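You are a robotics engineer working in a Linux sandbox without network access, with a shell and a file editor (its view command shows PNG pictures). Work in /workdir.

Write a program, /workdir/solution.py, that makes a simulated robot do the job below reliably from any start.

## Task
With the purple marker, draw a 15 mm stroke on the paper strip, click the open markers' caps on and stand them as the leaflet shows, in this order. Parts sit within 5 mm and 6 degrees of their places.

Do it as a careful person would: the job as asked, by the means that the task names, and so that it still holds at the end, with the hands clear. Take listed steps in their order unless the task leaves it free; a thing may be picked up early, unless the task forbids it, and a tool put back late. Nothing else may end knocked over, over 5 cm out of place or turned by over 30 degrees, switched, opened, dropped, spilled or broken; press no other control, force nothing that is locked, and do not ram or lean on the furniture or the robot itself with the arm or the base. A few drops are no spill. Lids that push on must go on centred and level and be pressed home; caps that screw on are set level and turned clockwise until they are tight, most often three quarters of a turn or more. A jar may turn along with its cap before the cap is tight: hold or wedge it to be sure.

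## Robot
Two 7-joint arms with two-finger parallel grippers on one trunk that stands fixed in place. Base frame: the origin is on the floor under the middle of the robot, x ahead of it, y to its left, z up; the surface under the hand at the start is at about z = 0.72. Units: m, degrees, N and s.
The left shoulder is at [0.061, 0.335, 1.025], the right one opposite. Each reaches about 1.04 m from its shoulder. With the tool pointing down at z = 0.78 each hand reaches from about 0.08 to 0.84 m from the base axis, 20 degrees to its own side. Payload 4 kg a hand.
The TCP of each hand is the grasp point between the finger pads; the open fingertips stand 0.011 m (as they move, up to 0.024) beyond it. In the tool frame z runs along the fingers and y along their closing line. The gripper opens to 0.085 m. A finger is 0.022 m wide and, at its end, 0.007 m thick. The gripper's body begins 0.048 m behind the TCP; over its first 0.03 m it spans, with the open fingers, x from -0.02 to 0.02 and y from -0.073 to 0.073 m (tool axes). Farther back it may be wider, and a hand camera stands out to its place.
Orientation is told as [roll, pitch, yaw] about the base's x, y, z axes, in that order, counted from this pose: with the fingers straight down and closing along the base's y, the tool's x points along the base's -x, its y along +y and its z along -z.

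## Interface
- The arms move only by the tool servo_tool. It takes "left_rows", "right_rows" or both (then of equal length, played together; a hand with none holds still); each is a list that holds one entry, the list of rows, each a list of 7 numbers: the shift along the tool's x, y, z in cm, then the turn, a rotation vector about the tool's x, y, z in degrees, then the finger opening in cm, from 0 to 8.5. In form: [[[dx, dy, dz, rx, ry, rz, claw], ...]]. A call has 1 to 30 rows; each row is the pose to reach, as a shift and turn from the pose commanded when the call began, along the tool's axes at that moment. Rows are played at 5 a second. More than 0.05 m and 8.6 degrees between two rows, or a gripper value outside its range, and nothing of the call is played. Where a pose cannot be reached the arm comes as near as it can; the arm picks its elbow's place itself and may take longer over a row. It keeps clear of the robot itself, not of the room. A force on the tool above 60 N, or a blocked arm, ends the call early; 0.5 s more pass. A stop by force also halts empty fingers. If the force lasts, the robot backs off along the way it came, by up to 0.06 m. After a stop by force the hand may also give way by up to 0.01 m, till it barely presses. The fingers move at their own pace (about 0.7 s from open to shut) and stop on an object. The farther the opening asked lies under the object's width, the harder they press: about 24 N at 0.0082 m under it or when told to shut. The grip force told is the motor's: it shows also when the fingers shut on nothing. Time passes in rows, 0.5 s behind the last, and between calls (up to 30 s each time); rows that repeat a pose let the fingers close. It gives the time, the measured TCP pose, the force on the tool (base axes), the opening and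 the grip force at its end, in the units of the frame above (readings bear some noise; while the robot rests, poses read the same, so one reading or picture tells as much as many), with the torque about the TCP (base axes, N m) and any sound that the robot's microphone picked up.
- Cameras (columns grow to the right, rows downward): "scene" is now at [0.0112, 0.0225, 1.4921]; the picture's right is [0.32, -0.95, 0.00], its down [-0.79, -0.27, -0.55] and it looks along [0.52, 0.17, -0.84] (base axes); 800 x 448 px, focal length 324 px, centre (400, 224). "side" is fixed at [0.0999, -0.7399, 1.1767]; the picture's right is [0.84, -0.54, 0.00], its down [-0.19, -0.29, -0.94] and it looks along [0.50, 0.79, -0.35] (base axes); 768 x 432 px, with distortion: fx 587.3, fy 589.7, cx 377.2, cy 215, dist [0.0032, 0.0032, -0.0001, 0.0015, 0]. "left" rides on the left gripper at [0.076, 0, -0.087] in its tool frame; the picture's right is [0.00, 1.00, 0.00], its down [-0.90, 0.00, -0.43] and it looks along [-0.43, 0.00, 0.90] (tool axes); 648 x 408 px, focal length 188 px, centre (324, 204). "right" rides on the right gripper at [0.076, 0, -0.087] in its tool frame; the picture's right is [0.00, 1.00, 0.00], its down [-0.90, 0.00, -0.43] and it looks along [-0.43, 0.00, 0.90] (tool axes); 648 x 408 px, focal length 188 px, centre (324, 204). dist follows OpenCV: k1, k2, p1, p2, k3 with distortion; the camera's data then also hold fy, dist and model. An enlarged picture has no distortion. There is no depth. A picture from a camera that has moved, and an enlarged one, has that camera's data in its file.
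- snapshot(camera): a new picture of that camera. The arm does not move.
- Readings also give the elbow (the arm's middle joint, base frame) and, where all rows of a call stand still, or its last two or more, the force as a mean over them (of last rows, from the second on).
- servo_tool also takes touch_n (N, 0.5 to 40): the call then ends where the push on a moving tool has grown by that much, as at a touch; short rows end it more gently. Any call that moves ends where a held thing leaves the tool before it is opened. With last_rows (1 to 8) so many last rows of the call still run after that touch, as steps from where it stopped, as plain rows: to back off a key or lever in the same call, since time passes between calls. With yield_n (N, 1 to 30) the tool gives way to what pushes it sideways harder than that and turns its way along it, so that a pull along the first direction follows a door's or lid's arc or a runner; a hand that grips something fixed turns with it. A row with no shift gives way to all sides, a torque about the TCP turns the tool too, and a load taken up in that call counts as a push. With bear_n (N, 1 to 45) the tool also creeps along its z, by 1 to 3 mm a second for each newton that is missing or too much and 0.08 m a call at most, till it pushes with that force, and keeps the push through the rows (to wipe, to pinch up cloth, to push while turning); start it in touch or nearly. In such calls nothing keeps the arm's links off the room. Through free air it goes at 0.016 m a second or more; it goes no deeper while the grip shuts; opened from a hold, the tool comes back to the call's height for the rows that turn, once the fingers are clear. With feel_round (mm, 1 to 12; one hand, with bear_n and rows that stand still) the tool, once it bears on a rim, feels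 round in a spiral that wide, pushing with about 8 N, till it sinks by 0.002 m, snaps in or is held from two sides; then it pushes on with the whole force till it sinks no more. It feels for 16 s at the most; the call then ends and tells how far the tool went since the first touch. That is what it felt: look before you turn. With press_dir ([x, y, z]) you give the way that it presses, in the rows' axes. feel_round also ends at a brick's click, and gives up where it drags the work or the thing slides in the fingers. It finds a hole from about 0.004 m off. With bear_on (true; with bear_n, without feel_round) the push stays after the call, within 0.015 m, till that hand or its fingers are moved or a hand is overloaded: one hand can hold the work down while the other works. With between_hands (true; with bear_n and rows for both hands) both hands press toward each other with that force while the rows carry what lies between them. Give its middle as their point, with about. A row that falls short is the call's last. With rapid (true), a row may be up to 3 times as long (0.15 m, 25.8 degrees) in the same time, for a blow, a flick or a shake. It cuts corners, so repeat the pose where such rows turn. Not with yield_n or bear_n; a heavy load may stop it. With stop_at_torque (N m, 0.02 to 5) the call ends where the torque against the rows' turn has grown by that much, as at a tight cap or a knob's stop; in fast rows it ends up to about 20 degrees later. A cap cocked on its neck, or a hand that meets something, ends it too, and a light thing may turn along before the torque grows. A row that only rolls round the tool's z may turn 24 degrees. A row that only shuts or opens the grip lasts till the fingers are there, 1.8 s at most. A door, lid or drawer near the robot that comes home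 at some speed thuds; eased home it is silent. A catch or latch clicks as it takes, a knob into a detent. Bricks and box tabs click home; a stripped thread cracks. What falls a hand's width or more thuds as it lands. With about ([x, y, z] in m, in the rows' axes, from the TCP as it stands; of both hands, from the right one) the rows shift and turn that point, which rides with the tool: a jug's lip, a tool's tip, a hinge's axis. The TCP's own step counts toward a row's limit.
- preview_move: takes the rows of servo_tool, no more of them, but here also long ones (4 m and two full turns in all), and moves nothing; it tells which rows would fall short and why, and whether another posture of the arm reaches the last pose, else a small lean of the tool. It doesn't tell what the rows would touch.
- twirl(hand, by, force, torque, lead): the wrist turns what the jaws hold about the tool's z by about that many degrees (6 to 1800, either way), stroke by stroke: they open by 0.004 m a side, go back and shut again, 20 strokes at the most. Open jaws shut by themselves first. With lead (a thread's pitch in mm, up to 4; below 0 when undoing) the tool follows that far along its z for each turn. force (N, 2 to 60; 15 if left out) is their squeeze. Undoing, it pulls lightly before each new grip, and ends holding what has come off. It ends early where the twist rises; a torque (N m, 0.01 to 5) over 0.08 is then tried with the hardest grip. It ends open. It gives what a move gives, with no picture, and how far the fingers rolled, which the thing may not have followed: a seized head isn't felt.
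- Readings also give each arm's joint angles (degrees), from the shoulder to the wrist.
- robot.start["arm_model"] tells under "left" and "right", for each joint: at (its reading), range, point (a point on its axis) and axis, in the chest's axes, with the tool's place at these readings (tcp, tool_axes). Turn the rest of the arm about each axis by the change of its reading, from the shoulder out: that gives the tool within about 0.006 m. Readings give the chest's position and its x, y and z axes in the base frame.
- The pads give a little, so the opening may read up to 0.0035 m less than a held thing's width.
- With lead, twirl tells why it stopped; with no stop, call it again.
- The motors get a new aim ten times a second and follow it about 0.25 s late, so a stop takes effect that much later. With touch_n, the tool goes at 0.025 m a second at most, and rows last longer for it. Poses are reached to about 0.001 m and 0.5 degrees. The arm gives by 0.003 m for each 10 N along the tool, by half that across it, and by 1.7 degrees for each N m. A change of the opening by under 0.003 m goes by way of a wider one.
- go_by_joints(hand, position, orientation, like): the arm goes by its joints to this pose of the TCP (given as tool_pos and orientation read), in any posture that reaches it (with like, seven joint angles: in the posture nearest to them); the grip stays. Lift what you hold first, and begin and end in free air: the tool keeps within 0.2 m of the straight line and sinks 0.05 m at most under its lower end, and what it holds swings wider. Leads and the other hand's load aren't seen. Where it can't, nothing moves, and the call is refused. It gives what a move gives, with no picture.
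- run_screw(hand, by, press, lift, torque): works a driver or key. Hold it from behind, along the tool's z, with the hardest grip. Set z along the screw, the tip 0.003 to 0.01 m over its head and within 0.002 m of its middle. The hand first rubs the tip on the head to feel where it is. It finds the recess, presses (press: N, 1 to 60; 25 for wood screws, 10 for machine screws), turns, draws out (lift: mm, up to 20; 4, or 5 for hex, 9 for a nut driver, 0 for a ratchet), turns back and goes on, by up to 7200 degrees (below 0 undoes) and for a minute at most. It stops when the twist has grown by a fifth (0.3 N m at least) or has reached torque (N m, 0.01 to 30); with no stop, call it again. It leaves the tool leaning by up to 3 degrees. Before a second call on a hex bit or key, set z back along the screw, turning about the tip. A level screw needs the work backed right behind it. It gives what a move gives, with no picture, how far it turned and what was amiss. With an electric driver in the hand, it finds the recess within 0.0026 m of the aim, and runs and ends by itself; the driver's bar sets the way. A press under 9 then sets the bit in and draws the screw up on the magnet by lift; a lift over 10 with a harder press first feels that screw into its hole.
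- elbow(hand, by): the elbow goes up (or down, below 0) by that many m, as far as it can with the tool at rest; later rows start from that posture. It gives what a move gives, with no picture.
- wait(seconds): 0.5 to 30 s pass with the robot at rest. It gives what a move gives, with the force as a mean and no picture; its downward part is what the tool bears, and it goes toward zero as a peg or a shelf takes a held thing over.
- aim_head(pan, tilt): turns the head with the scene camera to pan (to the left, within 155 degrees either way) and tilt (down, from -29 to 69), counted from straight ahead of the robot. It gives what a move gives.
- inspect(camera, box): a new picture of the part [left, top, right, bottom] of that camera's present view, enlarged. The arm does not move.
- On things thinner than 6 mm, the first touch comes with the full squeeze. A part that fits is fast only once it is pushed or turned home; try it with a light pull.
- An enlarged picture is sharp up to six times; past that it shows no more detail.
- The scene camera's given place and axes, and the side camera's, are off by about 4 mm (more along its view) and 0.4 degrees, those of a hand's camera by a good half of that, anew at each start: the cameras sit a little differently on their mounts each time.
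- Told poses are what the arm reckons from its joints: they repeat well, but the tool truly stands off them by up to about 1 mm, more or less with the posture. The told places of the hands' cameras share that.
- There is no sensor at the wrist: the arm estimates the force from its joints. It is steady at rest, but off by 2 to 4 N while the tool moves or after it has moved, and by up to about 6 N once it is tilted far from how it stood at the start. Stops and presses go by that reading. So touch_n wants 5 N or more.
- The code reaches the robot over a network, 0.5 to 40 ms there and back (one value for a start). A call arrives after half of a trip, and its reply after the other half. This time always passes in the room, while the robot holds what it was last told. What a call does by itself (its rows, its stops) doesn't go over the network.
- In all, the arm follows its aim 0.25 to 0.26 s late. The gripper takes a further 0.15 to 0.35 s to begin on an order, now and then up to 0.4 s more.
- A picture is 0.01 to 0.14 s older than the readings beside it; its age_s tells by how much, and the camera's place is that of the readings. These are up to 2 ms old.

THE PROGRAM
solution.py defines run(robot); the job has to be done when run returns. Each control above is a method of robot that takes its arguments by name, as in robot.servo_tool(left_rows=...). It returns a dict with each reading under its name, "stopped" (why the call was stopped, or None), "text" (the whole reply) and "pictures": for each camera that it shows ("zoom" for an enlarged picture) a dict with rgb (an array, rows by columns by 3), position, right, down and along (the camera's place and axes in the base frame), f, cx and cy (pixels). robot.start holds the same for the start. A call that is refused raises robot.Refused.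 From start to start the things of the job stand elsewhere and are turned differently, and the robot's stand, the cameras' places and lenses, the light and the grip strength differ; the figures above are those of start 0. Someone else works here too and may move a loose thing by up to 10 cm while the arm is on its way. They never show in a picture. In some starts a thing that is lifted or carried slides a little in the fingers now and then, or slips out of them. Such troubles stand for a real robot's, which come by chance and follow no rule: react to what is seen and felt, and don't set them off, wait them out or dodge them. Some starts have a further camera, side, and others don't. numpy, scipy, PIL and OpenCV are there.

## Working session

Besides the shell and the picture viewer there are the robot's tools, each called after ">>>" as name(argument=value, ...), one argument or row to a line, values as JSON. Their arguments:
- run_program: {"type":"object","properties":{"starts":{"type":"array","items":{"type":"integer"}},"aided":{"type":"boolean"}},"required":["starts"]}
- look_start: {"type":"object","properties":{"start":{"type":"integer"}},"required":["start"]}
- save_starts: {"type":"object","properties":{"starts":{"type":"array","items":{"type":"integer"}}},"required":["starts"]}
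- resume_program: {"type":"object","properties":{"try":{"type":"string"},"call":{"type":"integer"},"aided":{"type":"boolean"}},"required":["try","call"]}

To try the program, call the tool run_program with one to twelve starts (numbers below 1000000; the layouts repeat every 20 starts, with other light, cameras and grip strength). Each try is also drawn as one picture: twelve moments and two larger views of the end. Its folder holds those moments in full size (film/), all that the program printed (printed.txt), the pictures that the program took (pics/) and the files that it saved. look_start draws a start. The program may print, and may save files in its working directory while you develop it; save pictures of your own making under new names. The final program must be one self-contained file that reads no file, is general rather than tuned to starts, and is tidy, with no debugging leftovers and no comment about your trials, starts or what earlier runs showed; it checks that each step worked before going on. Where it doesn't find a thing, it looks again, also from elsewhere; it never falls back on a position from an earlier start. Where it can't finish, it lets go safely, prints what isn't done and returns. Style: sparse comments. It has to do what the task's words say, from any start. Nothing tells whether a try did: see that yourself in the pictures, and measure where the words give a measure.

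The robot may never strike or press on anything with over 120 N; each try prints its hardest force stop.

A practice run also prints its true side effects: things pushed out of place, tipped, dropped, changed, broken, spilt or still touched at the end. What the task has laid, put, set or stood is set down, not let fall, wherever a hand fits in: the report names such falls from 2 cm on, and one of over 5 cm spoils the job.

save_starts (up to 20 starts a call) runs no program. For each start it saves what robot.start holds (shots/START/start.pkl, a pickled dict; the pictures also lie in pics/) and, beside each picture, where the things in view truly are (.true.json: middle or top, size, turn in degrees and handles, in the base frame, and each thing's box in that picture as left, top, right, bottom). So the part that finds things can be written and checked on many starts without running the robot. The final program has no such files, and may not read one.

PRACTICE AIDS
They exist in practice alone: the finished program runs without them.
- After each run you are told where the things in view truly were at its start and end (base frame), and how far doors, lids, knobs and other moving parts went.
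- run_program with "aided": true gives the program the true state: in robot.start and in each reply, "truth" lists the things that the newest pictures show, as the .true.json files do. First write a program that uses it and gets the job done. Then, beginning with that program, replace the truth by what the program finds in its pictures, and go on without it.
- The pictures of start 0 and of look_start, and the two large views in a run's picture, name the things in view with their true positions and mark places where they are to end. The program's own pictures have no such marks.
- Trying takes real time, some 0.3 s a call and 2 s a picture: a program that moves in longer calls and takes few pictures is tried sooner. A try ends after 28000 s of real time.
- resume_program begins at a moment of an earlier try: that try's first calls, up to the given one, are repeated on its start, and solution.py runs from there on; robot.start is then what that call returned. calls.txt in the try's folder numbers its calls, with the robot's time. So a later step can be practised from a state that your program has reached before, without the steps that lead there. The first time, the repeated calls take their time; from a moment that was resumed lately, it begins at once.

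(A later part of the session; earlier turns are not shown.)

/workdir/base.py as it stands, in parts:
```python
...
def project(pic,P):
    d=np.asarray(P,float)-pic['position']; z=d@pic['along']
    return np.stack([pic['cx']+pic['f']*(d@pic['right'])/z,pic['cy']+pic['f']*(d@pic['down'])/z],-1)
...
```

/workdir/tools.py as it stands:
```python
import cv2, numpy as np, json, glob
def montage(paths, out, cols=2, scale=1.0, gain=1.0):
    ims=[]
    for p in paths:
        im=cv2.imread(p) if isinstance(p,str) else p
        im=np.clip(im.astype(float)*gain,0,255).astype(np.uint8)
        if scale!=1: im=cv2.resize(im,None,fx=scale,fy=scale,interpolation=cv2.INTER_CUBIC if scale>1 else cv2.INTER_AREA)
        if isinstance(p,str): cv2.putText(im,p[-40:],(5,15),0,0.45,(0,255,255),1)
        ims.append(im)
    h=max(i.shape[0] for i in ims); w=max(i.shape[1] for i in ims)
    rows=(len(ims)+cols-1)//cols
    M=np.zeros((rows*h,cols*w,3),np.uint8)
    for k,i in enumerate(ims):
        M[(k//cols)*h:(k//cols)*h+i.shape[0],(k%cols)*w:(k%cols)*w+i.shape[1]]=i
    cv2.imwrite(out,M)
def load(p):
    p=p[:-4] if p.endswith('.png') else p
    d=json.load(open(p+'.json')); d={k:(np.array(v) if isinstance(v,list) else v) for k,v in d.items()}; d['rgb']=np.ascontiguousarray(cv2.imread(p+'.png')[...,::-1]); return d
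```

>>> run_program(
  starts=[3,4,6,8,10,11,13,14,16,19],
  aided=true,
)

```text
start 3: the program ran to its end; ended at 23 s after 23 calls; force stops 0; side effects: none; picture: runs/008_start3/film.png
truly, at the start (base frame, m): purple marker middle [0.539, -0.126, 0.738], turned -89.0 degrees; paper strip middle [0.676, 0.023, 0.726], its own corners [[0.526, 0.066, 0.723], [0.529, -0.026, 0.744], [0.826, -0.02, 0.734], [0.822, 0.075, 0.72]], 100% lying open; bamboo stand middle [0.656, 0.123, 0.745], turned -52.0 degrees; yellow marker middle [0.54, -0.219, 0.738], turned -89.0 degrees; orange marker middle [0.539, -0.064, 0.738], turned -89.0 degrees; pink marker middle [0.541, -0.281, 0.738], turned -89.0 degrees; lime marker middle [0.54, -0.188, 0.738], turned -89.0 degrees; teal marker middle [0.539, -0.095, 0.738], turned -89.0 degrees; brown marker middle [0.541, -0.248, 0.738], turned -89.0 degrees; grey marker middle [0.54, -0.157, 0.738], turned -89.0 degrees; yellow marker cap middle [0.532, 0.417, 0.745], turned -89.0 degrees; orange marker cap middle [0.577, 0.376, 0.745], turned -89.0 degrees; pink marker cap middle [0.531, 0.501, 0.745], turned -89.0 degrees; purple marker cap middle [0.576, 0.46, 0.745], turned -89.0 degrees; lime marker cap middle [0.533, 0.375, 0.745], turned -89.0 degrees; teal marker cap middle [0.575, 0.502, 0.745], turned -89.0 degrees
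truly, at the end (base frame, m): purple marker middle [0.539, -0.126, 0.738], turned -89.0 degrees; paper strip middle [0.676, 0.023, 0.726], its own corners [[0.526, 0.066, 0.723], [0.529, -0.026, 0.744], [0.826, -0.02, 0.734], [0.822, 0.075, 0.72]], 100% lying open; bamboo stand middle [0.656, 0.123, 0.745], turned -52.0 degrees; yellow marker middle [0.54, -0.219, 0.738], turned -89.0 degrees; orange marker middle [0.539, -0.064, 0.738], turned -89.0 degrees; pink marker middle [0.541, -0.281, 0.738], turned -89.0 degrees; lime marker middle [0.54, -0.188, 0.738], turned -89.0 degrees; teal marker middle [0.539, -0.095, 0.738], turned -89.0 degrees; brown marker middle [0.541, -0.248, 0.738], turned -89.0 degrees; grey marker middle [0.54, -0.157, 0.738], turned -89.0 degrees; yellow marker cap middle [0.532, 0.417, 0.745], turned -89.0 degrees; orange marker cap middle [0.577, 0.376, 0.745], turned -89.0 degrees; pink marker cap middle [0.531, 0.501, 0.745], turned -89.0 degrees; purple marker cap middle [0.576, 0.46, 0.745], turned -89.0 degrees; lime marker cap middle [0.533, 0.375, 0.745], turned -89.0 degrees; teal marker cap middle [0.575, 0.502, 0.745], turned -89.0 degrees
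left [10.8, 36.6, 22.2, 61.0, -13.0, 84.6, 8.7] [-0.0002 -0.0002  0.0007]
right [23.5, 40.1, 18.0, 54.1, -11.7, 87.5, -8.8] [ 1.e-04  2.e-04 -1.e-04]
[-0.0001  0.0002 -0.0003]

start 4: the program ran to its end; ended at 23 s after 23 calls; force stops 0; side effects: none; picture: runs/008_start4/film.png
truly, at the start (base frame, m): purple marker middle [0.512, -0.195, 0.738], turned -93.0 degrees; paper strip middle [0.675, -0.027, 0.724], its own corners [[0.526, 0.019, 0.72], [0.527, -0.074, 0.738], [0.824, -0.072, 0.733], [0.823, 0.023, 0.72]], 100% lying open; bamboo stand middle [0.635, 0.141, 0.745], turned 50.0 degrees; yellow marker middle [0.508, -0.288, 0.738], turned -93.0 degrees; orange marker middle [0.515, -0.133, 0.738], turned -93.0 degrees; pink marker middle [0.505, -0.35, 0.738], turned -93.0 degrees; lime marker middle [0.51, -0.257, 0.738], turned -93.0 degrees; teal marker middle [0.514, -0.164, 0.738], turned -93.0 degrees; brown marker middle [0.507, -0.318, 0.738], turned -93.0 degrees; grey marker middle [0.511, -0.226, 0.738], turned -93.0 degrees; yellow marker cap middle [0.535, 0.348, 0.745], turned -93.0 degrees; orange marker cap middle [0.578, 0.304, 0.745], turned -93.0 degrees; pink marker cap middle [0.539, 0.431, 0.745], turned -93.0 degrees; purple marker cap middle [0.581, 0.387, 0.745], turned -93.0 degrees; lime marker cap middle [0.534, 0.306, 0.745], turned -93.0 degrees; teal marker cap middle [0.583, 0.429, 0.745], turned -93.0 degrees
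truly, at the end (base frame, m): purple marker middle [0.512, -0.195, 0.738], turned -93.0 degrees; paper strip middle [0.675, -0.027, 0.724], its own corners [[0.526, 0.019, 0.72], [0.527, -0.074, 0.738], [0.824, -0.072, 0.733], [0.823, 0.023, 0.72]], 100% lying open; bamboo stand middle [0.635, 0.141, 0.745], turned 50.0 degrees; yellow marker middle [0.508, -0.288, 0.738], turned -93.0 degrees; orange marker middle [0.515, -0.133, 0.738], turned -93.0 degrees; pink marker middle [0.505, -0.35, 0.738], turned -93.0 degrees; lime marker middle [0.51, -0.257, 0.738], turned -93.0 degrees; teal marker middle [0.514, -0.164, 0.738], turned -93.0 degrees; brown marker middle [0.507, -0.318, 0.738], turned -93.0 degrees; grey marker middle [0.511, -0.226, 0.738], turned -93.0 degrees; yellow marker cap middle [0.535, 0.348, 0.745], turned -93.0 degrees; orange marker cap middle [0.578, 0.304, 0.745], turned -93.0 degrees; pink marker cap middle [0.539, 0.431, 0.745], turned -93.0 degrees; purple marker cap middle [0.581, 0.387, 0.745], turned -93.0 degrees; lime marker cap middle [0.534, 0.306, 0.745], turned -93.0 degrees; teal marker cap middle [0.583, 0.429, 0.745], turned -93.0 degrees
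left [7.9, 36.4, 16.8, 60.8, -10.1, 84.2, 6.8] [ 0.0002  0.0008 -0.0006]
right [19.4, 39.8, 8.2, 53.6, -5.3, 87.0, -12.8] [ 6.e-04  0.e+00 -1.e-04]
[4.e-04 3.e-04 1.e-04]

start 6: the program ran to its end; ended at 26 s after 23 calls; force stops 0; side effects: none; picture: runs/008_start6/film.png
truly, at the start (base frame, m): purple marker middle [0.529, -0.279, 0.738], turned -90.0 degrees; paper strip middle [0.675, -0.078, 0.728], its own corners [[0.526, -0.034, 0.724], [0.536, -0.114, 0.769], [0.824, -0.12, 0.742], [0.821, -0.026, 0.724]], 96% lying open; bamboo stand middle [0.628, -0.004, 0.743], turned 104.0 degrees; yellow marker middle [0.528, -0.372, 0.738], turned -90.0 degrees; orange marker middle [0.529, -0.217, 0.738], turned -90.0 degrees; pink marker middle [0.528, -0.434, 0.738], turned -90.0 degrees; lime marker middle [0.529, -0.341, 0.738], turned -90.0 degrees; teal marker middle [0.529, -0.248, 0.738], turned -90.0 degrees; brown marker middle [0.528, -0.402, 0.738], turned -90.0 degrees; grey marker middle [0.529, -0.31, 0.738], turned -90.0 degrees; yellow marker cap middle [0.529, 0.264, 0.745], turned -90.0 degrees; orange marker cap middle [0.573, 0.222, 0.745], turned -90.0 degrees; pink marker cap middle [0.53, 0.348, 0.745], turned -90.0 degrees; purple marker cap middle [0.573, 0.306, 0.745], turned -90.0 degrees; lime marker cap middle [0.529, 0.222, 0.745], turned -90.0 degrees; teal marker cap middle [0.574, 0.348, 0.745], turned -90.0 degrees
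truly, at the end (base frame, m): purple marker middle [0.529, -0.279, 0.738], turned -90.0 degrees; paper strip middle [0.675, -0.078, 0.728], its own corners [[0.526, -0.034, 0.724], [0.536, -0.114, 0.769], [0.824, -0.12, 0.742], [0.821, -0.026, 0.724]], 96% lying open; bamboo stand middle [0.628, -0.004, 0.743], turned 104.0 degrees; yellow marker middle [0.528, -0.372, 0.738], turned -90.0 degrees; orange marker middle [0.529, -0.217, 0.738], turned -90.0 degrees; pink marker middle [0.528, -0.434, 0.738], turned -90.0 degrees; lime marker middle [0.529, -0.341, 0.738], turned -90.0 degrees; teal marker middle [0.529, -0.248, 0.738], turned -90.0 degrees; brown marker middle [0.528, -0.402, 0.738], turned -90.0 degrees; grey marker middle [0.529, -0.31, 0.738], turned -90.0 degrees; yellow marker cap middle [0.529, 0.264, 0.745], turned -90.0 degrees; orange marker cap middle [0.573, 0.222, 0.745], turned -90.0 degrees; pink marker cap middle [0.53, 0.348, 0.745], turned -90.0 degrees; purple marker cap middle [0.573, 0.306, 0.745], turned -90.0 degrees; lime marker cap middle [0.529, 0.222, 0.745], turned -90.0 degrees; teal marker cap middle [0.574, 0.348, 0.745], turned -90.0 degrees
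left [0.8, 36.2, 1.9, 60.1, -1.1, 83.9, 0.9] [ 0.e+00 -3.e-04  1.e-04]
right [14.1, 39.9, -3.7, 53.8, 2.1, 86.4, -16.9] [ 1.0e-04  8.0e-04 -1.2e-03]
[-0.0004  0.0006 -0.0002]

start 8: the program ran to its end; ended at 26 s after 23 calls; force stops 0; side effects: none; picture: runs/008_start8/film.png
truly, at the start (base frame, m): purple marker middle [0.442, -0.237, 0.738], turned -90.0 degrees; paper strip middle [0.575, -0.077, 0.724], its own corners [[0.426, -0.032, 0.722], [0.427, -0.126, 0.735], [0.724, -0.122, 0.732], [0.723, -0.027, 0.721]], 100% lying open; bamboo stand middle [0.467, 0.002, 0.743], turned -137.0 degrees; yellow marker middle [0.442, -0.33, 0.738], turned -90.0 degrees; orange marker middle [0.443, -0.175, 0.738], turned -90.0 degrees; pink marker middle [0.442, -0.392, 0.738], turned -90.0 degrees; lime marker middle [0.442, -0.299, 0.738], turned -90.0 degrees; teal marker middle [0.443, -0.206, 0.738], turned -90.0 degrees; brown marker middle [0.442, -0.359, 0.738], turned -90.0 degrees; grey marker middle [0.442, -0.268, 0.738], turned -90.0 degrees; yellow marker cap middle [0.444, 0.306, 0.745], turned -90.0 degrees; orange marker cap middle [0.487, 0.264, 0.745], turned -90.0 degrees; pink marker cap middle [0.444, 0.39, 0.745], turned -90.0 degrees; purple marker cap middle [0.488, 0.348, 0.745], turned -90.0 degrees; lime marker cap middle [0.443, 0.264, 0.745], turned -90.0 degrees; teal marker cap middle [0.488, 0.39, 0.745], turned -90.0 degrees
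truly, at the end (base frame, m): purple marker middle [0.442, -0.237, 0.738], turned -90.0 degrees; paper strip middle [0.575, -0.077, 0.724], its own corners [[0.426, -0.032, 0.722], [0.427, -0.126, 0.735], [0.724, -0.122, 0.732], [0.723, -0.027, 0.721]], 100% lying open; bamboo stand middle [0.467, 0.002, 0.743], turned -137.0 degrees; yellow marker middle [0.442, -0.33, 0.738], turned -90.0 degrees; orange marker middle [0.443, -0.175, 0.738], turned -90.0 degrees; pink marker middle [0.442, -0.392, 0.738], turned -90.0 degrees; lime marker middle [0.442, -0.299, 0.738], turned -90.0 degrees; teal marker middle [0.443, -0.206, 0.738], turned -90.0 degrees; brown marker middle [0.442, -0.359, 0.738], turned -90.0 degrees; grey marker middle [0.442, -0.268, 0.738], turned -90.0 degrees; yellow marker cap middle [0.444, 0.306, 0.745], turned -90.0 degrees; orange marker cap middle [0.487, 0.264, 0.745], turned -90.0 degrees; pink marker cap middle [0.444, 0.39, 0.745], turned -90.0 degrees; purple marker cap middle [0.488, 0.348, 0.745], turned -90.0 degrees; lime marker cap middle [0.443, 0.264, 0.745], turned -90.0 degrees; teal marker cap middle [0.488, 0.39, 0.745], turned -90.0 degrees
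left [-9.7, 37.7, -19.9, 59.7, 11.9, 84.4, -7.7] [0.0005 0.0005 0.0002]
right [9.2, 40.9, -15.6, 53.1, 10.0, 87.3, -21.8] [ 1.e-04  1.e-04 -1.e-04]
[-0.0002  0.0001  0.    ]

start 10: the program ran to its end; ended at 25 s after 23 calls; force stops 0; side effects: none; picture: runs/008_start10/film.png
truly, at the start (base frame, m): purple marker middle [0.518, -0.216, 0.738], turned -88.0 degrees; paper strip middle [0.625, -0.028, 0.726], its own corners [[0.476, 0.018, 0.72], [0.477, -0.075, 0.738], [0.774, -0.071, 0.741], [0.773, 0.023, 0.724]], 100% lying open; bamboo stand middle [0.572, 0.063, 0.745], turned -23.0 degrees; yellow marker middle [0.521, -0.309, 0.738], turned -88.0 degrees; orange marker middle [0.517, -0.154, 0.738], turned -88.0 degrees; pink marker middle [0.522, -0.371, 0.738], turned -89.0 degrees; lime marker middle [0.52, -0.278, 0.738], turned -89.0 degrees; teal marker middle [0.517, -0.185, 0.738], turned -89.0 degrees; brown marker middle [0.522, -0.339, 0.738], turned -88.0 degrees; grey marker middle [0.519, -0.247, 0.738], turned -88.0 degrees; yellow marker cap middle [0.502, 0.327, 0.745], turned -88.0 degrees; orange marker cap middle [0.547, 0.286, 0.745], turned -88.0 degrees; pink marker cap middle [0.5, 0.411, 0.745], turned -88.0 degrees; purple marker cap middle [0.545, 0.37, 0.745], turned -88.0 degrees; lime marker cap middle [0.503, 0.285, 0.745], turned -88.0 degrees; teal marker cap middle [0.544, 0.412, 0.745], turned -88.0 degrees
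truly, at the end (base frame, m): purple marker middle [0.518, -0.216, 0.738], turned -88.0 degrees; paper strip middle [0.625, -0.028, 0.726], its own corners [[0.476, 0.018, 0.72], [0.477, -0.075, 0.738], [0.774, -0.071, 0.741], [0.773, 0.023, 0.724]], 100% lying open; bamboo stand middle [0.572, 0.063, 0.745], turned -23.0 degrees; yellow marker middle [0.521, -0.309, 0.738], turned -88.0 degrees; orange marker middle [0.517, -0.154, 0.738], turned -88.0 degrees; pink marker middle [0.522, -0.371, 0.738], turned -89.0 degrees; lime marker middle [0.52, -0.278, 0.738], turned -89.0 degrees; teal marker middle [0.517, -0.185, 0.738], turned -89.0 degrees; brown marker middle [0.522, -0.339, 0.738], turned -88.0 degrees; grey marker middle [0.519, -0.247, 0.738], turned -88.0 degrees; yellow marker cap middle [0.502, 0.327, 0.745], turned -88.0 degrees; orange marker cap middle [0.547, 0.286, 0.745], turned -88.0 degrees; pink marker cap middle [0.5, 0.411, 0.745], turned -88.0 degrees; purple marker cap middle [0.545, 0.37, 0.745], turned -88.0 degrees; lime marker cap middle [0.503, 0.285, 0.745], turned -88.0 degrees; teal marker cap middle [0.544, 0.412, 0.745], turned -88.0 degrees
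left [-2.5, 36.3, -4.5, 60.3, 2.5, 83.6, -1.5] [0.     0.0004 0.    ]
right [17.0, 39.6, 3.0, 54.0, -2.1, 86.4, -14.4] [ 0.0003  0.     -0.0005]
[-0.0003  0.0008  0.    ]

start 11: the program ran to its end; ended at 24 s after 23 calls; force stops 0; side effects: none; picture: runs/008_start11/film.png
truly, at the start (base frame, m): purple marker middle [0.454, -0.086, 0.738], turned -88.0 degrees; paper strip middle [0.575, 0.073, 0.724], its own corners [[0.426, 0.119, 0.722], [0.426, 0.026, 0.736], [0.723, 0.031, 0.742], [0.723, 0.122, 0.72]], 100% lying open; bamboo stand middle [0.496, 0.181, 0.745], turned -19.0 degrees; yellow marker middle [0.458, -0.179, 0.738], turned -88.0 degrees; orange marker middle [0.452, -0.024, 0.738], turned -88.0 degrees; pink marker middle [0.46, -0.241, 0.738], turned -88.0 degrees; lime marker middle [0.457, -0.148, 0.738], turned -88.0 degrees; teal marker middle [0.453, -0.055, 0.738], turned -88.0 degrees; brown marker middle [0.459, -0.209, 0.738], turned -88.0 degrees; grey marker middle [0.455, -0.117, 0.738], turned -88.0 degrees; yellow marker cap middle [0.431, 0.456, 0.745], turned -88.0 degrees; orange marker cap middle [0.477, 0.416, 0.745], turned -88.0 degrees; pink marker cap middle [0.428, 0.54, 0.745], turned -88.0 degrees; purple marker cap middle [0.473, 0.5, 0.745], turned -88.0 degrees; lime marker cap middle [0.433, 0.414, 0.745], turned -88.0 degrees; teal marker cap middle [0.472, 0.542, 0.745], turned -88.0 degrees
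truly, at the end (base frame, m): purple marker middle [0.454, -0.086, 0.738], turned -88.0 degrees; paper strip middle [0.575, 0.073, 0.724], its own corners [[0.426, 0.119, 0.722], [0.426, 0.026, 0.736], [0.723, 0.031, 0.742], [0.723, 0.122, 0.72]], 100% lying open; bamboo stand middle [0.496, 0.181, 0.745], turned -19.0 degrees; yellow marker middle [0.458, -0.179, 0.738], turned -88.0 degrees; orange marker middle [0.452, -0.024, 0.738], turned -88.0 degrees; pink marker middle [0.46, -0.241, 0.738], turned -88.0 degrees; lime marker middle [0.457, -0.148, 0.738], turned -88.0 degrees; teal marker middle [0.453, -0.055, 0.738], turned -88.0 degrees; brown marker middle [0.459, -0.209, 0.738], turned -88.0 degrees; grey marker middle [0.455, -0.117, 0.738], turned -88.0 degrees; yellow marker cap middle [0.431, 0.456, 0.745], turned -88.0 degrees; orange marker cap middle [0.477, 0.416, 0.745], turned -88.0 degrees; pink marker cap middle [0.428, 0.54, 0.745], turned -88.0 degrees; purple marker cap middle [0.473, 0.5, 0.745], turned -88.0 degrees; lime marker cap middle [0.433, 0.414, 0.745], turned -88.0 degrees; teal marker cap middle [0.472, 0.542, 0.745], turned -88.0 degrees
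left [1.0, 36.2, 2.2, 60.2, -1.0, 83.8, 0.7] [ 0.0005  0.0002 -0.0006]
right [25.8, 40.5, 23.5, 54.3, -15.2, 88.0, -7.2] [-1.e-04 -5.e-04 -2.e-04]
[-0.0009 -0.0001 -0.0006]

start 13: the program ran to its end; ended at 24 s after 23 calls; force stops 0; side effects: none; picture: runs/008_start13/film.png
truly, at the start (base frame, m): purple marker middle [0.598, -0.187, 0.738], turned -91.0 degrees; paper strip middle [0.725, -0.028, 0.724], its own corners [[0.576, 0.018, 0.722], [0.577, -0.076, 0.736], [0.874, -0.072, 0.733], [0.873, 0.023, 0.721]], 100% lying open; bamboo stand middle [0.596, 0.085, 0.743], turned -24.0 degrees; yellow marker middle [0.596, -0.28, 0.738], turned -91.0 degrees; orange marker middle [0.6, -0.125, 0.738], turned -91.0 degrees; pink marker middle [0.595, -0.342, 0.738], turned -91.0 degrees; lime marker middle [0.597, -0.249, 0.738], turned -91.0 degrees; teal marker middle [0.599, -0.156, 0.738], turned -91.0 degrees; brown marker middle [0.595, -0.309, 0.738], turned -91.0 degrees; grey marker middle [0.598, -0.218, 0.738], turned -91.0 degrees; yellow marker cap middle [0.609, 0.356, 0.745], turned -91.0 degrees; orange marker cap middle [0.652, 0.313, 0.745], turned -91.0 degrees; pink marker cap middle [0.611, 0.44, 0.745], turned -91.0 degrees; purple marker cap middle [0.654, 0.397, 0.745], turned -91.0 degrees; lime marker cap middle [0.608, 0.314, 0.745], turned -91.0 degrees; teal marker cap middle [0.655, 0.439, 0.745], turned -91.0 degrees
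truly, at the end (base frame, m): purple marker middle [0.598, -0.187, 0.738], turned -91.0 degrees; paper strip middle [0.725, -0.028, 0.724], its own corners [[0.576, 0.018, 0.722], [0.577, -0.076, 0.736], [0.874, -0.072, 0.733], [0.873, 0.023, 0.721]], 100% lying open; bamboo stand middle [0.596, 0.085, 0.743], turned -24.0 degrees; yellow marker middle [0.596, -0.28, 0.738], turned -91.0 degrees; orange marker middle [0.6, -0.125, 0.738], turned -91.0 degrees; pink marker middle [0.595, -0.342, 0.738], turned -91.0 degrees; lime marker middle [0.597, -0.249, 0.738], turned -91.0 degrees; teal marker middle [0.599, -0.156, 0.738], turned -91.0 degrees; brown marker middle [0.595, -0.309, 0.738], turned -91.0 degrees; grey marker middle [0.598, -0.218, 0.738], turned -91.0 degrees; yellow marker cap middle [0.609, 0.356, 0.745], turned -91.0 degrees; orange marker cap middle [0.652, 0.313, 0.745], turned -91.0 degrees; pink marker cap middle [0.611, 0.44, 0.745], turned -91.0 degrees; purple marker cap middle [0.654, 0.397, 0.745], turned -91.0 degrees; lime marker cap middle [0.608, 0.314, 0.745], turned -91.0 degrees; teal marker cap middle [0.655, 0.439, 0.745], turned -91.0 degrees
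left [3.6, 36.1, 7.4, 60.4, -4.3, 83.8, 3.0] [ 4.e-04 -3.e-04 -1.e-04]
right [15.9, 40.0, 0.2, 53.3, -0.3, 86.9, -15.6] [ 0.0006  0.0008 -0.0005]
[ 1.e-04 -2.e-04 -7.e-04]

start 14: the program ran to its end; ended at 23 s after 23 calls; force stops 0; side effects: none; picture: runs/008_start14/film.png
truly, at the start (base frame, m): purple marker middle [0.531, -0.146, 0.738], turned -90.0 degrees; paper strip middle [0.675, 0.023, 0.724], its own corners [[0.526, 0.069, 0.72], [0.527, -0.024, 0.738], [0.824, -0.022, 0.733], [0.823, 0.073, 0.72]], 100% lying open; bamboo stand middle [0.561, 0.212, 0.743], turned 76.0 degrees; yellow marker middle [0.53, -0.239, 0.738], turned -90.0 degrees; orange marker middle [0.531, -0.084, 0.738], turned -90.0 degrees; pink marker middle [0.529, -0.301, 0.738], turned -91.0 degrees; lime marker middle [0.53, -0.208, 0.738], turned -91.0 degrees; teal marker middle [0.531, -0.115, 0.738], turned -91.0 degrees; brown marker middle [0.53, -0.269, 0.738], turned -91.0 degrees; grey marker middle [0.53, -0.177, 0.738], turned -90.0 degrees; yellow marker cap middle [0.534, 0.397, 0.745], turned -91.0 degrees; orange marker cap middle [0.577, 0.355, 0.745], turned -91.0 degrees; pink marker cap middle [0.534, 0.481, 0.745], turned -91.0 degrees; purple marker cap middle [0.578, 0.439, 0.745], turned -91.0 degrees; lime marker cap middle [0.533, 0.355, 0.745], turned -91.0 degrees; teal marker cap middle [0.578, 0.481, 0.745], turned -91.0 degrees
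truly, at the end (base frame, m): purple marker middle [0.531, -0.146, 0.738], turned -90.0 degrees; paper strip middle [0.675, 0.023, 0.724], its own corners [[0.526, 0.069, 0.72], [0.527, -0.024, 0.738], [0.824, -0.022, 0.733], [0.823, 0.073, 0.72]], 100% lying open; bamboo stand middle [0.561, 0.212, 0.743], turned 76.0 degrees; yellow marker middle [0.53, -0.239, 0.738], turned -90.0 degrees; orange marker middle [0.531, -0.084, 0.738], turned -90.0 degrees; pink marker middle [0.529, -0.301, 0.738], turned -91.0 degrees; lime marker middle [0.53, -0.208, 0.738], turned -91.0 degrees; teal marker middle [0.531, -0.115, 0.738], turned -91.0 degrees; brown marker middle [0.53, -0.269, 0.738], turned -91.0 degrees; grey marker middle [0.53, -0.177, 0.738], turned -90.0 degrees; yellow marker cap middle [0.534, 0.397, 0.745], turned -91.0 degrees; orange marker cap middle [0.577, 0.355, 0.745], turned -91.0 degrees; pink marker cap middle [0.534, 0.481, 0.745], turned -91.0 degrees; purple marker cap middle [0.578, 0.439, 0.745], turned -91.0 degrees; lime marker cap middle [0.533, 0.355, 0.745], turned -91.0 degrees; teal marker cap middle [0.578, 0.481, 0.745], turned -91.0 degrees
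left [158.8, -40.4, 139.5, 61.5, 24.7, 86.0, -13.8] [ 0.0008  0.0002 -0.0003]
right [24.0, 40.0, 18.8, 54.3, -11.8, 87.3, -8.9] [0.e+00 1.e-04 1.e-04]
[-6.e-04  4.e-04 -1.e-04]

start 16: the program ran to its end; ended at 23 s after 23 calls; force stops 0; side effects: none; picture: runs/008_start16/film.png
truly, at the start (base frame, m): purple marker middle [0.529, -0.164, 0.738], turned -88.0 degrees; paper strip middle [0.625, 0.023, 0.724], its own corners [[0.476, 0.069, 0.72], [0.477, -0.024, 0.738], [0.774, -0.022, 0.733], [0.773, 0.073, 0.72]], 100% lying open; bamboo stand middle [0.492, 0.143, 0.743], turned 36.0 degrees; yellow marker middle [0.532, -0.257, 0.738], turned -88.0 degrees; orange marker middle [0.527, -0.102, 0.738], turned -88.0 degrees; pink marker middle [0.534, -0.319, 0.738], turned -88.0 degrees; lime marker middle [0.531, -0.226, 0.738], turned -88.0 degrees; teal marker middle [0.528, -0.133, 0.738], turned -88.0 degrees; brown marker middle [0.533, -0.286, 0.738], turned -88.0 degrees; grey marker middle [0.53, -0.195, 0.738], turned -88.0 degrees; yellow marker cap middle [0.509, 0.379, 0.745], turned -88.0 degrees; orange marker cap middle [0.554, 0.339, 0.745], turned -88.0 degrees; pink marker cap middle [0.506, 0.463, 0.745], turned -88.0 degrees; purple marker cap middle [0.552, 0.423, 0.745], turned -88.0 degrees; lime marker cap middle [0.51, 0.337, 0.745], turned -88.0 degrees; teal marker cap middle [0.55, 0.464, 0.745], turned -88.0 degrees
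truly, at the end (base frame, m): purple marker middle [0.529, -0.164, 0.738], turned -88.0 degrees; paper strip middle [0.625, 0.023, 0.724], its own corners [[0.476, 0.069, 0.72], [0.477, -0.024, 0.738], [0.774, -0.022, 0.733], [0.773, 0.073, 0.72]], 100% lying open; bamboo stand middle [0.492, 0.143, 0.743], turned 36.0 degrees; yellow marker middle [0.532, -0.257, 0.738], turned -88.0 degrees; orange marker middle [0.527, -0.102, 0.738], turned -88.0 degrees; pink marker middle [0.534, -0.319, 0.738], turned -88.0 degrees; lime marker middle [0.531, -0.226, 0.738], turned -88.0 degrees; teal marker middle [0.528, -0.133, 0.738], turned -88.0 degrees; brown marker middle [0.533, -0.286, 0.738], turned -88.0 degrees; grey marker middle [0.53, -0.195, 0.738], turned -88.0 degrees; yellow marker cap middle [0.509, 0.379, 0.745], turned -88.0 degrees; orange marker cap middle [0.554, 0.339, 0.745], turned -88.0 degrees; pink marker cap middle [0.506, 0.463, 0.745], turned -88.0 degrees; purple marker cap middle [0.552, 0.423, 0.745], turned -88.0 degrees; lime marker cap middle [0.51, 0.337, 0.745], turned -88.0 degrees; teal marker cap middle [0.55, 0.464, 0.745], turned -88.0 degrees
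left [156.3, -42.2, 132.4, 61.4, 29.4, 87.7, -16.8] [-1.e-04  2.e-04 -2.e-04]
right [23.5, 39.8, 17.8, 54.5, -11.4, 87.0, -9.3] [ 3.e-04 -1.e-04  3.e-04]
[-0.0005  0.0006  0.0003]

start 19: the program ran to its end; ended at 23 s after 23 calls; force stops 0; side effects: none; picture: runs/008_start19/film.png
truly, at the start (base frame, m): purple marker middle [0.635, -0.245, 0.738], turned -88.0 degrees; paper strip middle [0.725, -0.077, 0.724], its own corners [[0.576, -0.032, 0.72], [0.577, -0.124, 0.738], [0.874, -0.122, 0.733], [0.873, -0.027, 0.72]], 100% lying open; bamboo stand middle [0.642, 0.077, 0.744], turned 157.0 degrees; yellow marker middle [0.638, -0.338, 0.738], turned -88.0 degrees; orange marker middle [0.634, -0.183, 0.738], turned -88.0 degrees; pink marker middle [0.64, -0.4, 0.738], turned -88.0 degrees; lime marker middle [0.637, -0.307, 0.738], turned -88.0 degrees; teal marker middle [0.635, -0.214, 0.738], turned -88.0 degrees; brown marker middle [0.639, -0.367, 0.738], turned -88.0 degrees; grey marker middle [0.636, -0.275, 0.738], turned -88.0 degrees; yellow marker cap middle [0.619, 0.298, 0.745], turned -88.0 degrees; orange marker cap middle [0.664, 0.258, 0.745], turned -88.0 degrees; pink marker cap middle [0.616, 0.382, 0.745], turned -88.0 degrees; purple marker cap middle [0.662, 0.342, 0.745], turned -88.0 degrees; lime marker cap middle [0.62, 0.256, 0.745], turned -88.0 degrees; teal marker cap middle [0.66, 0.384, 0.745], turned -88.0 degrees
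truly, at the end (base frame, m): purple marker middle [0.635, -0.245, 0.738], turned -88.0 degrees; paper strip middle [0.725, -0.077, 0.724], its own corners [[0.576, -0.032, 0.72], [0.577, -0.124, 0.738], [0.874, -0.122, 0.733], [0.873, -0.027, 0.72]], 100% lying open; bamboo stand middle [0.642, 0.077, 0.744], turned 157.0 degrees; yellow marker middle [0.638, -0.338, 0.738], turned -88.0 degrees; orange marker middle [0.634, -0.183, 0.738], turned -88.0 degrees; pink marker middle [0.64, -0.4, 0.738], turned -88.0 degrees; lime marker middle [0.637, -0.307, 0.738], turned -88.0 degrees; teal marker middle [0.635, -0.214, 0.738], turned -88.0 degrees; brown marker middle [0.639, -0.367, 0.738], turned -88.0 degrees; grey marker middle [0.636, -0.275, 0.738], turned -88.0 degrees; yellow marker cap middle [0.619, 0.298, 0.745], turned -88.0 degrees; orange marker cap middle [0.664, 0.258, 0.745], turned -88.0 degrees; pink marker cap middle [0.616, 0.382, 0.745], turned -88.0 degrees; purple marker cap middle [0.662, 0.342, 0.745], turned -88.0 degrees; lime marker cap middle [0.62, 0.256, 0.745], turned -88.0 degrees; teal marker cap middle [0.66, 0.384, 0.745], turned -88.0 degrees
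left [2.0, 36.1, 4.3, 60.4, -2.5, 83.7, 1.7] [ 1.e-04  2.e-04 -7.e-04]
right [7.8, 41.2, -18.8, 53.1, 12.2, 87.4, -22.6] [ 1.e-04 -2.e-04 -8.e-04]
[-0.0004  0.0009 -0.0005]
```

```bash
cd /workdir; python3 -c "
from tools import *
from base import *
import pickle
Ds=[pickle.load(open(f,'rb')) for f in sorted(glob.glob('runs/008*/data2.pkl'))]
ims=[]
for D in Ds[:2]:
  for k in ['left_f0','right_f1']:
    p=D[k]; im=np.clip((p['rgb'][...,::-1]/255.)**0.6*300,0,255).astype(np.uint8).copy()
    for s in (-1,1):
        for y in (p['gap']/2,p['gap']/2+0.007):
            q=project(p,p['tcp']+np.array([[0.011,s*y,-0.026],[0.011,s*y,0.011],[-0.011,s*y,0.011],[-0.011,s*y,-0.026]])@p['R'].T)
            cv2.polylines(im,[np.int32((q-0.5)*16)],False,(0,0,255),1,cv2.LINE_AA,4)
    ims.append(im)
print(p['f'],p['cx'],p['cy'],p['rgb'].shape)
montage(ims,'tmp/a.png',2,1.2)
montage([D['paper_zoom']['rgb'][...,::-1] for D in Ds],'tmp/b.png',4,0.7,1.2)
"
```

```text
507.2 324.0 12.3 (408, 648, 3)
```

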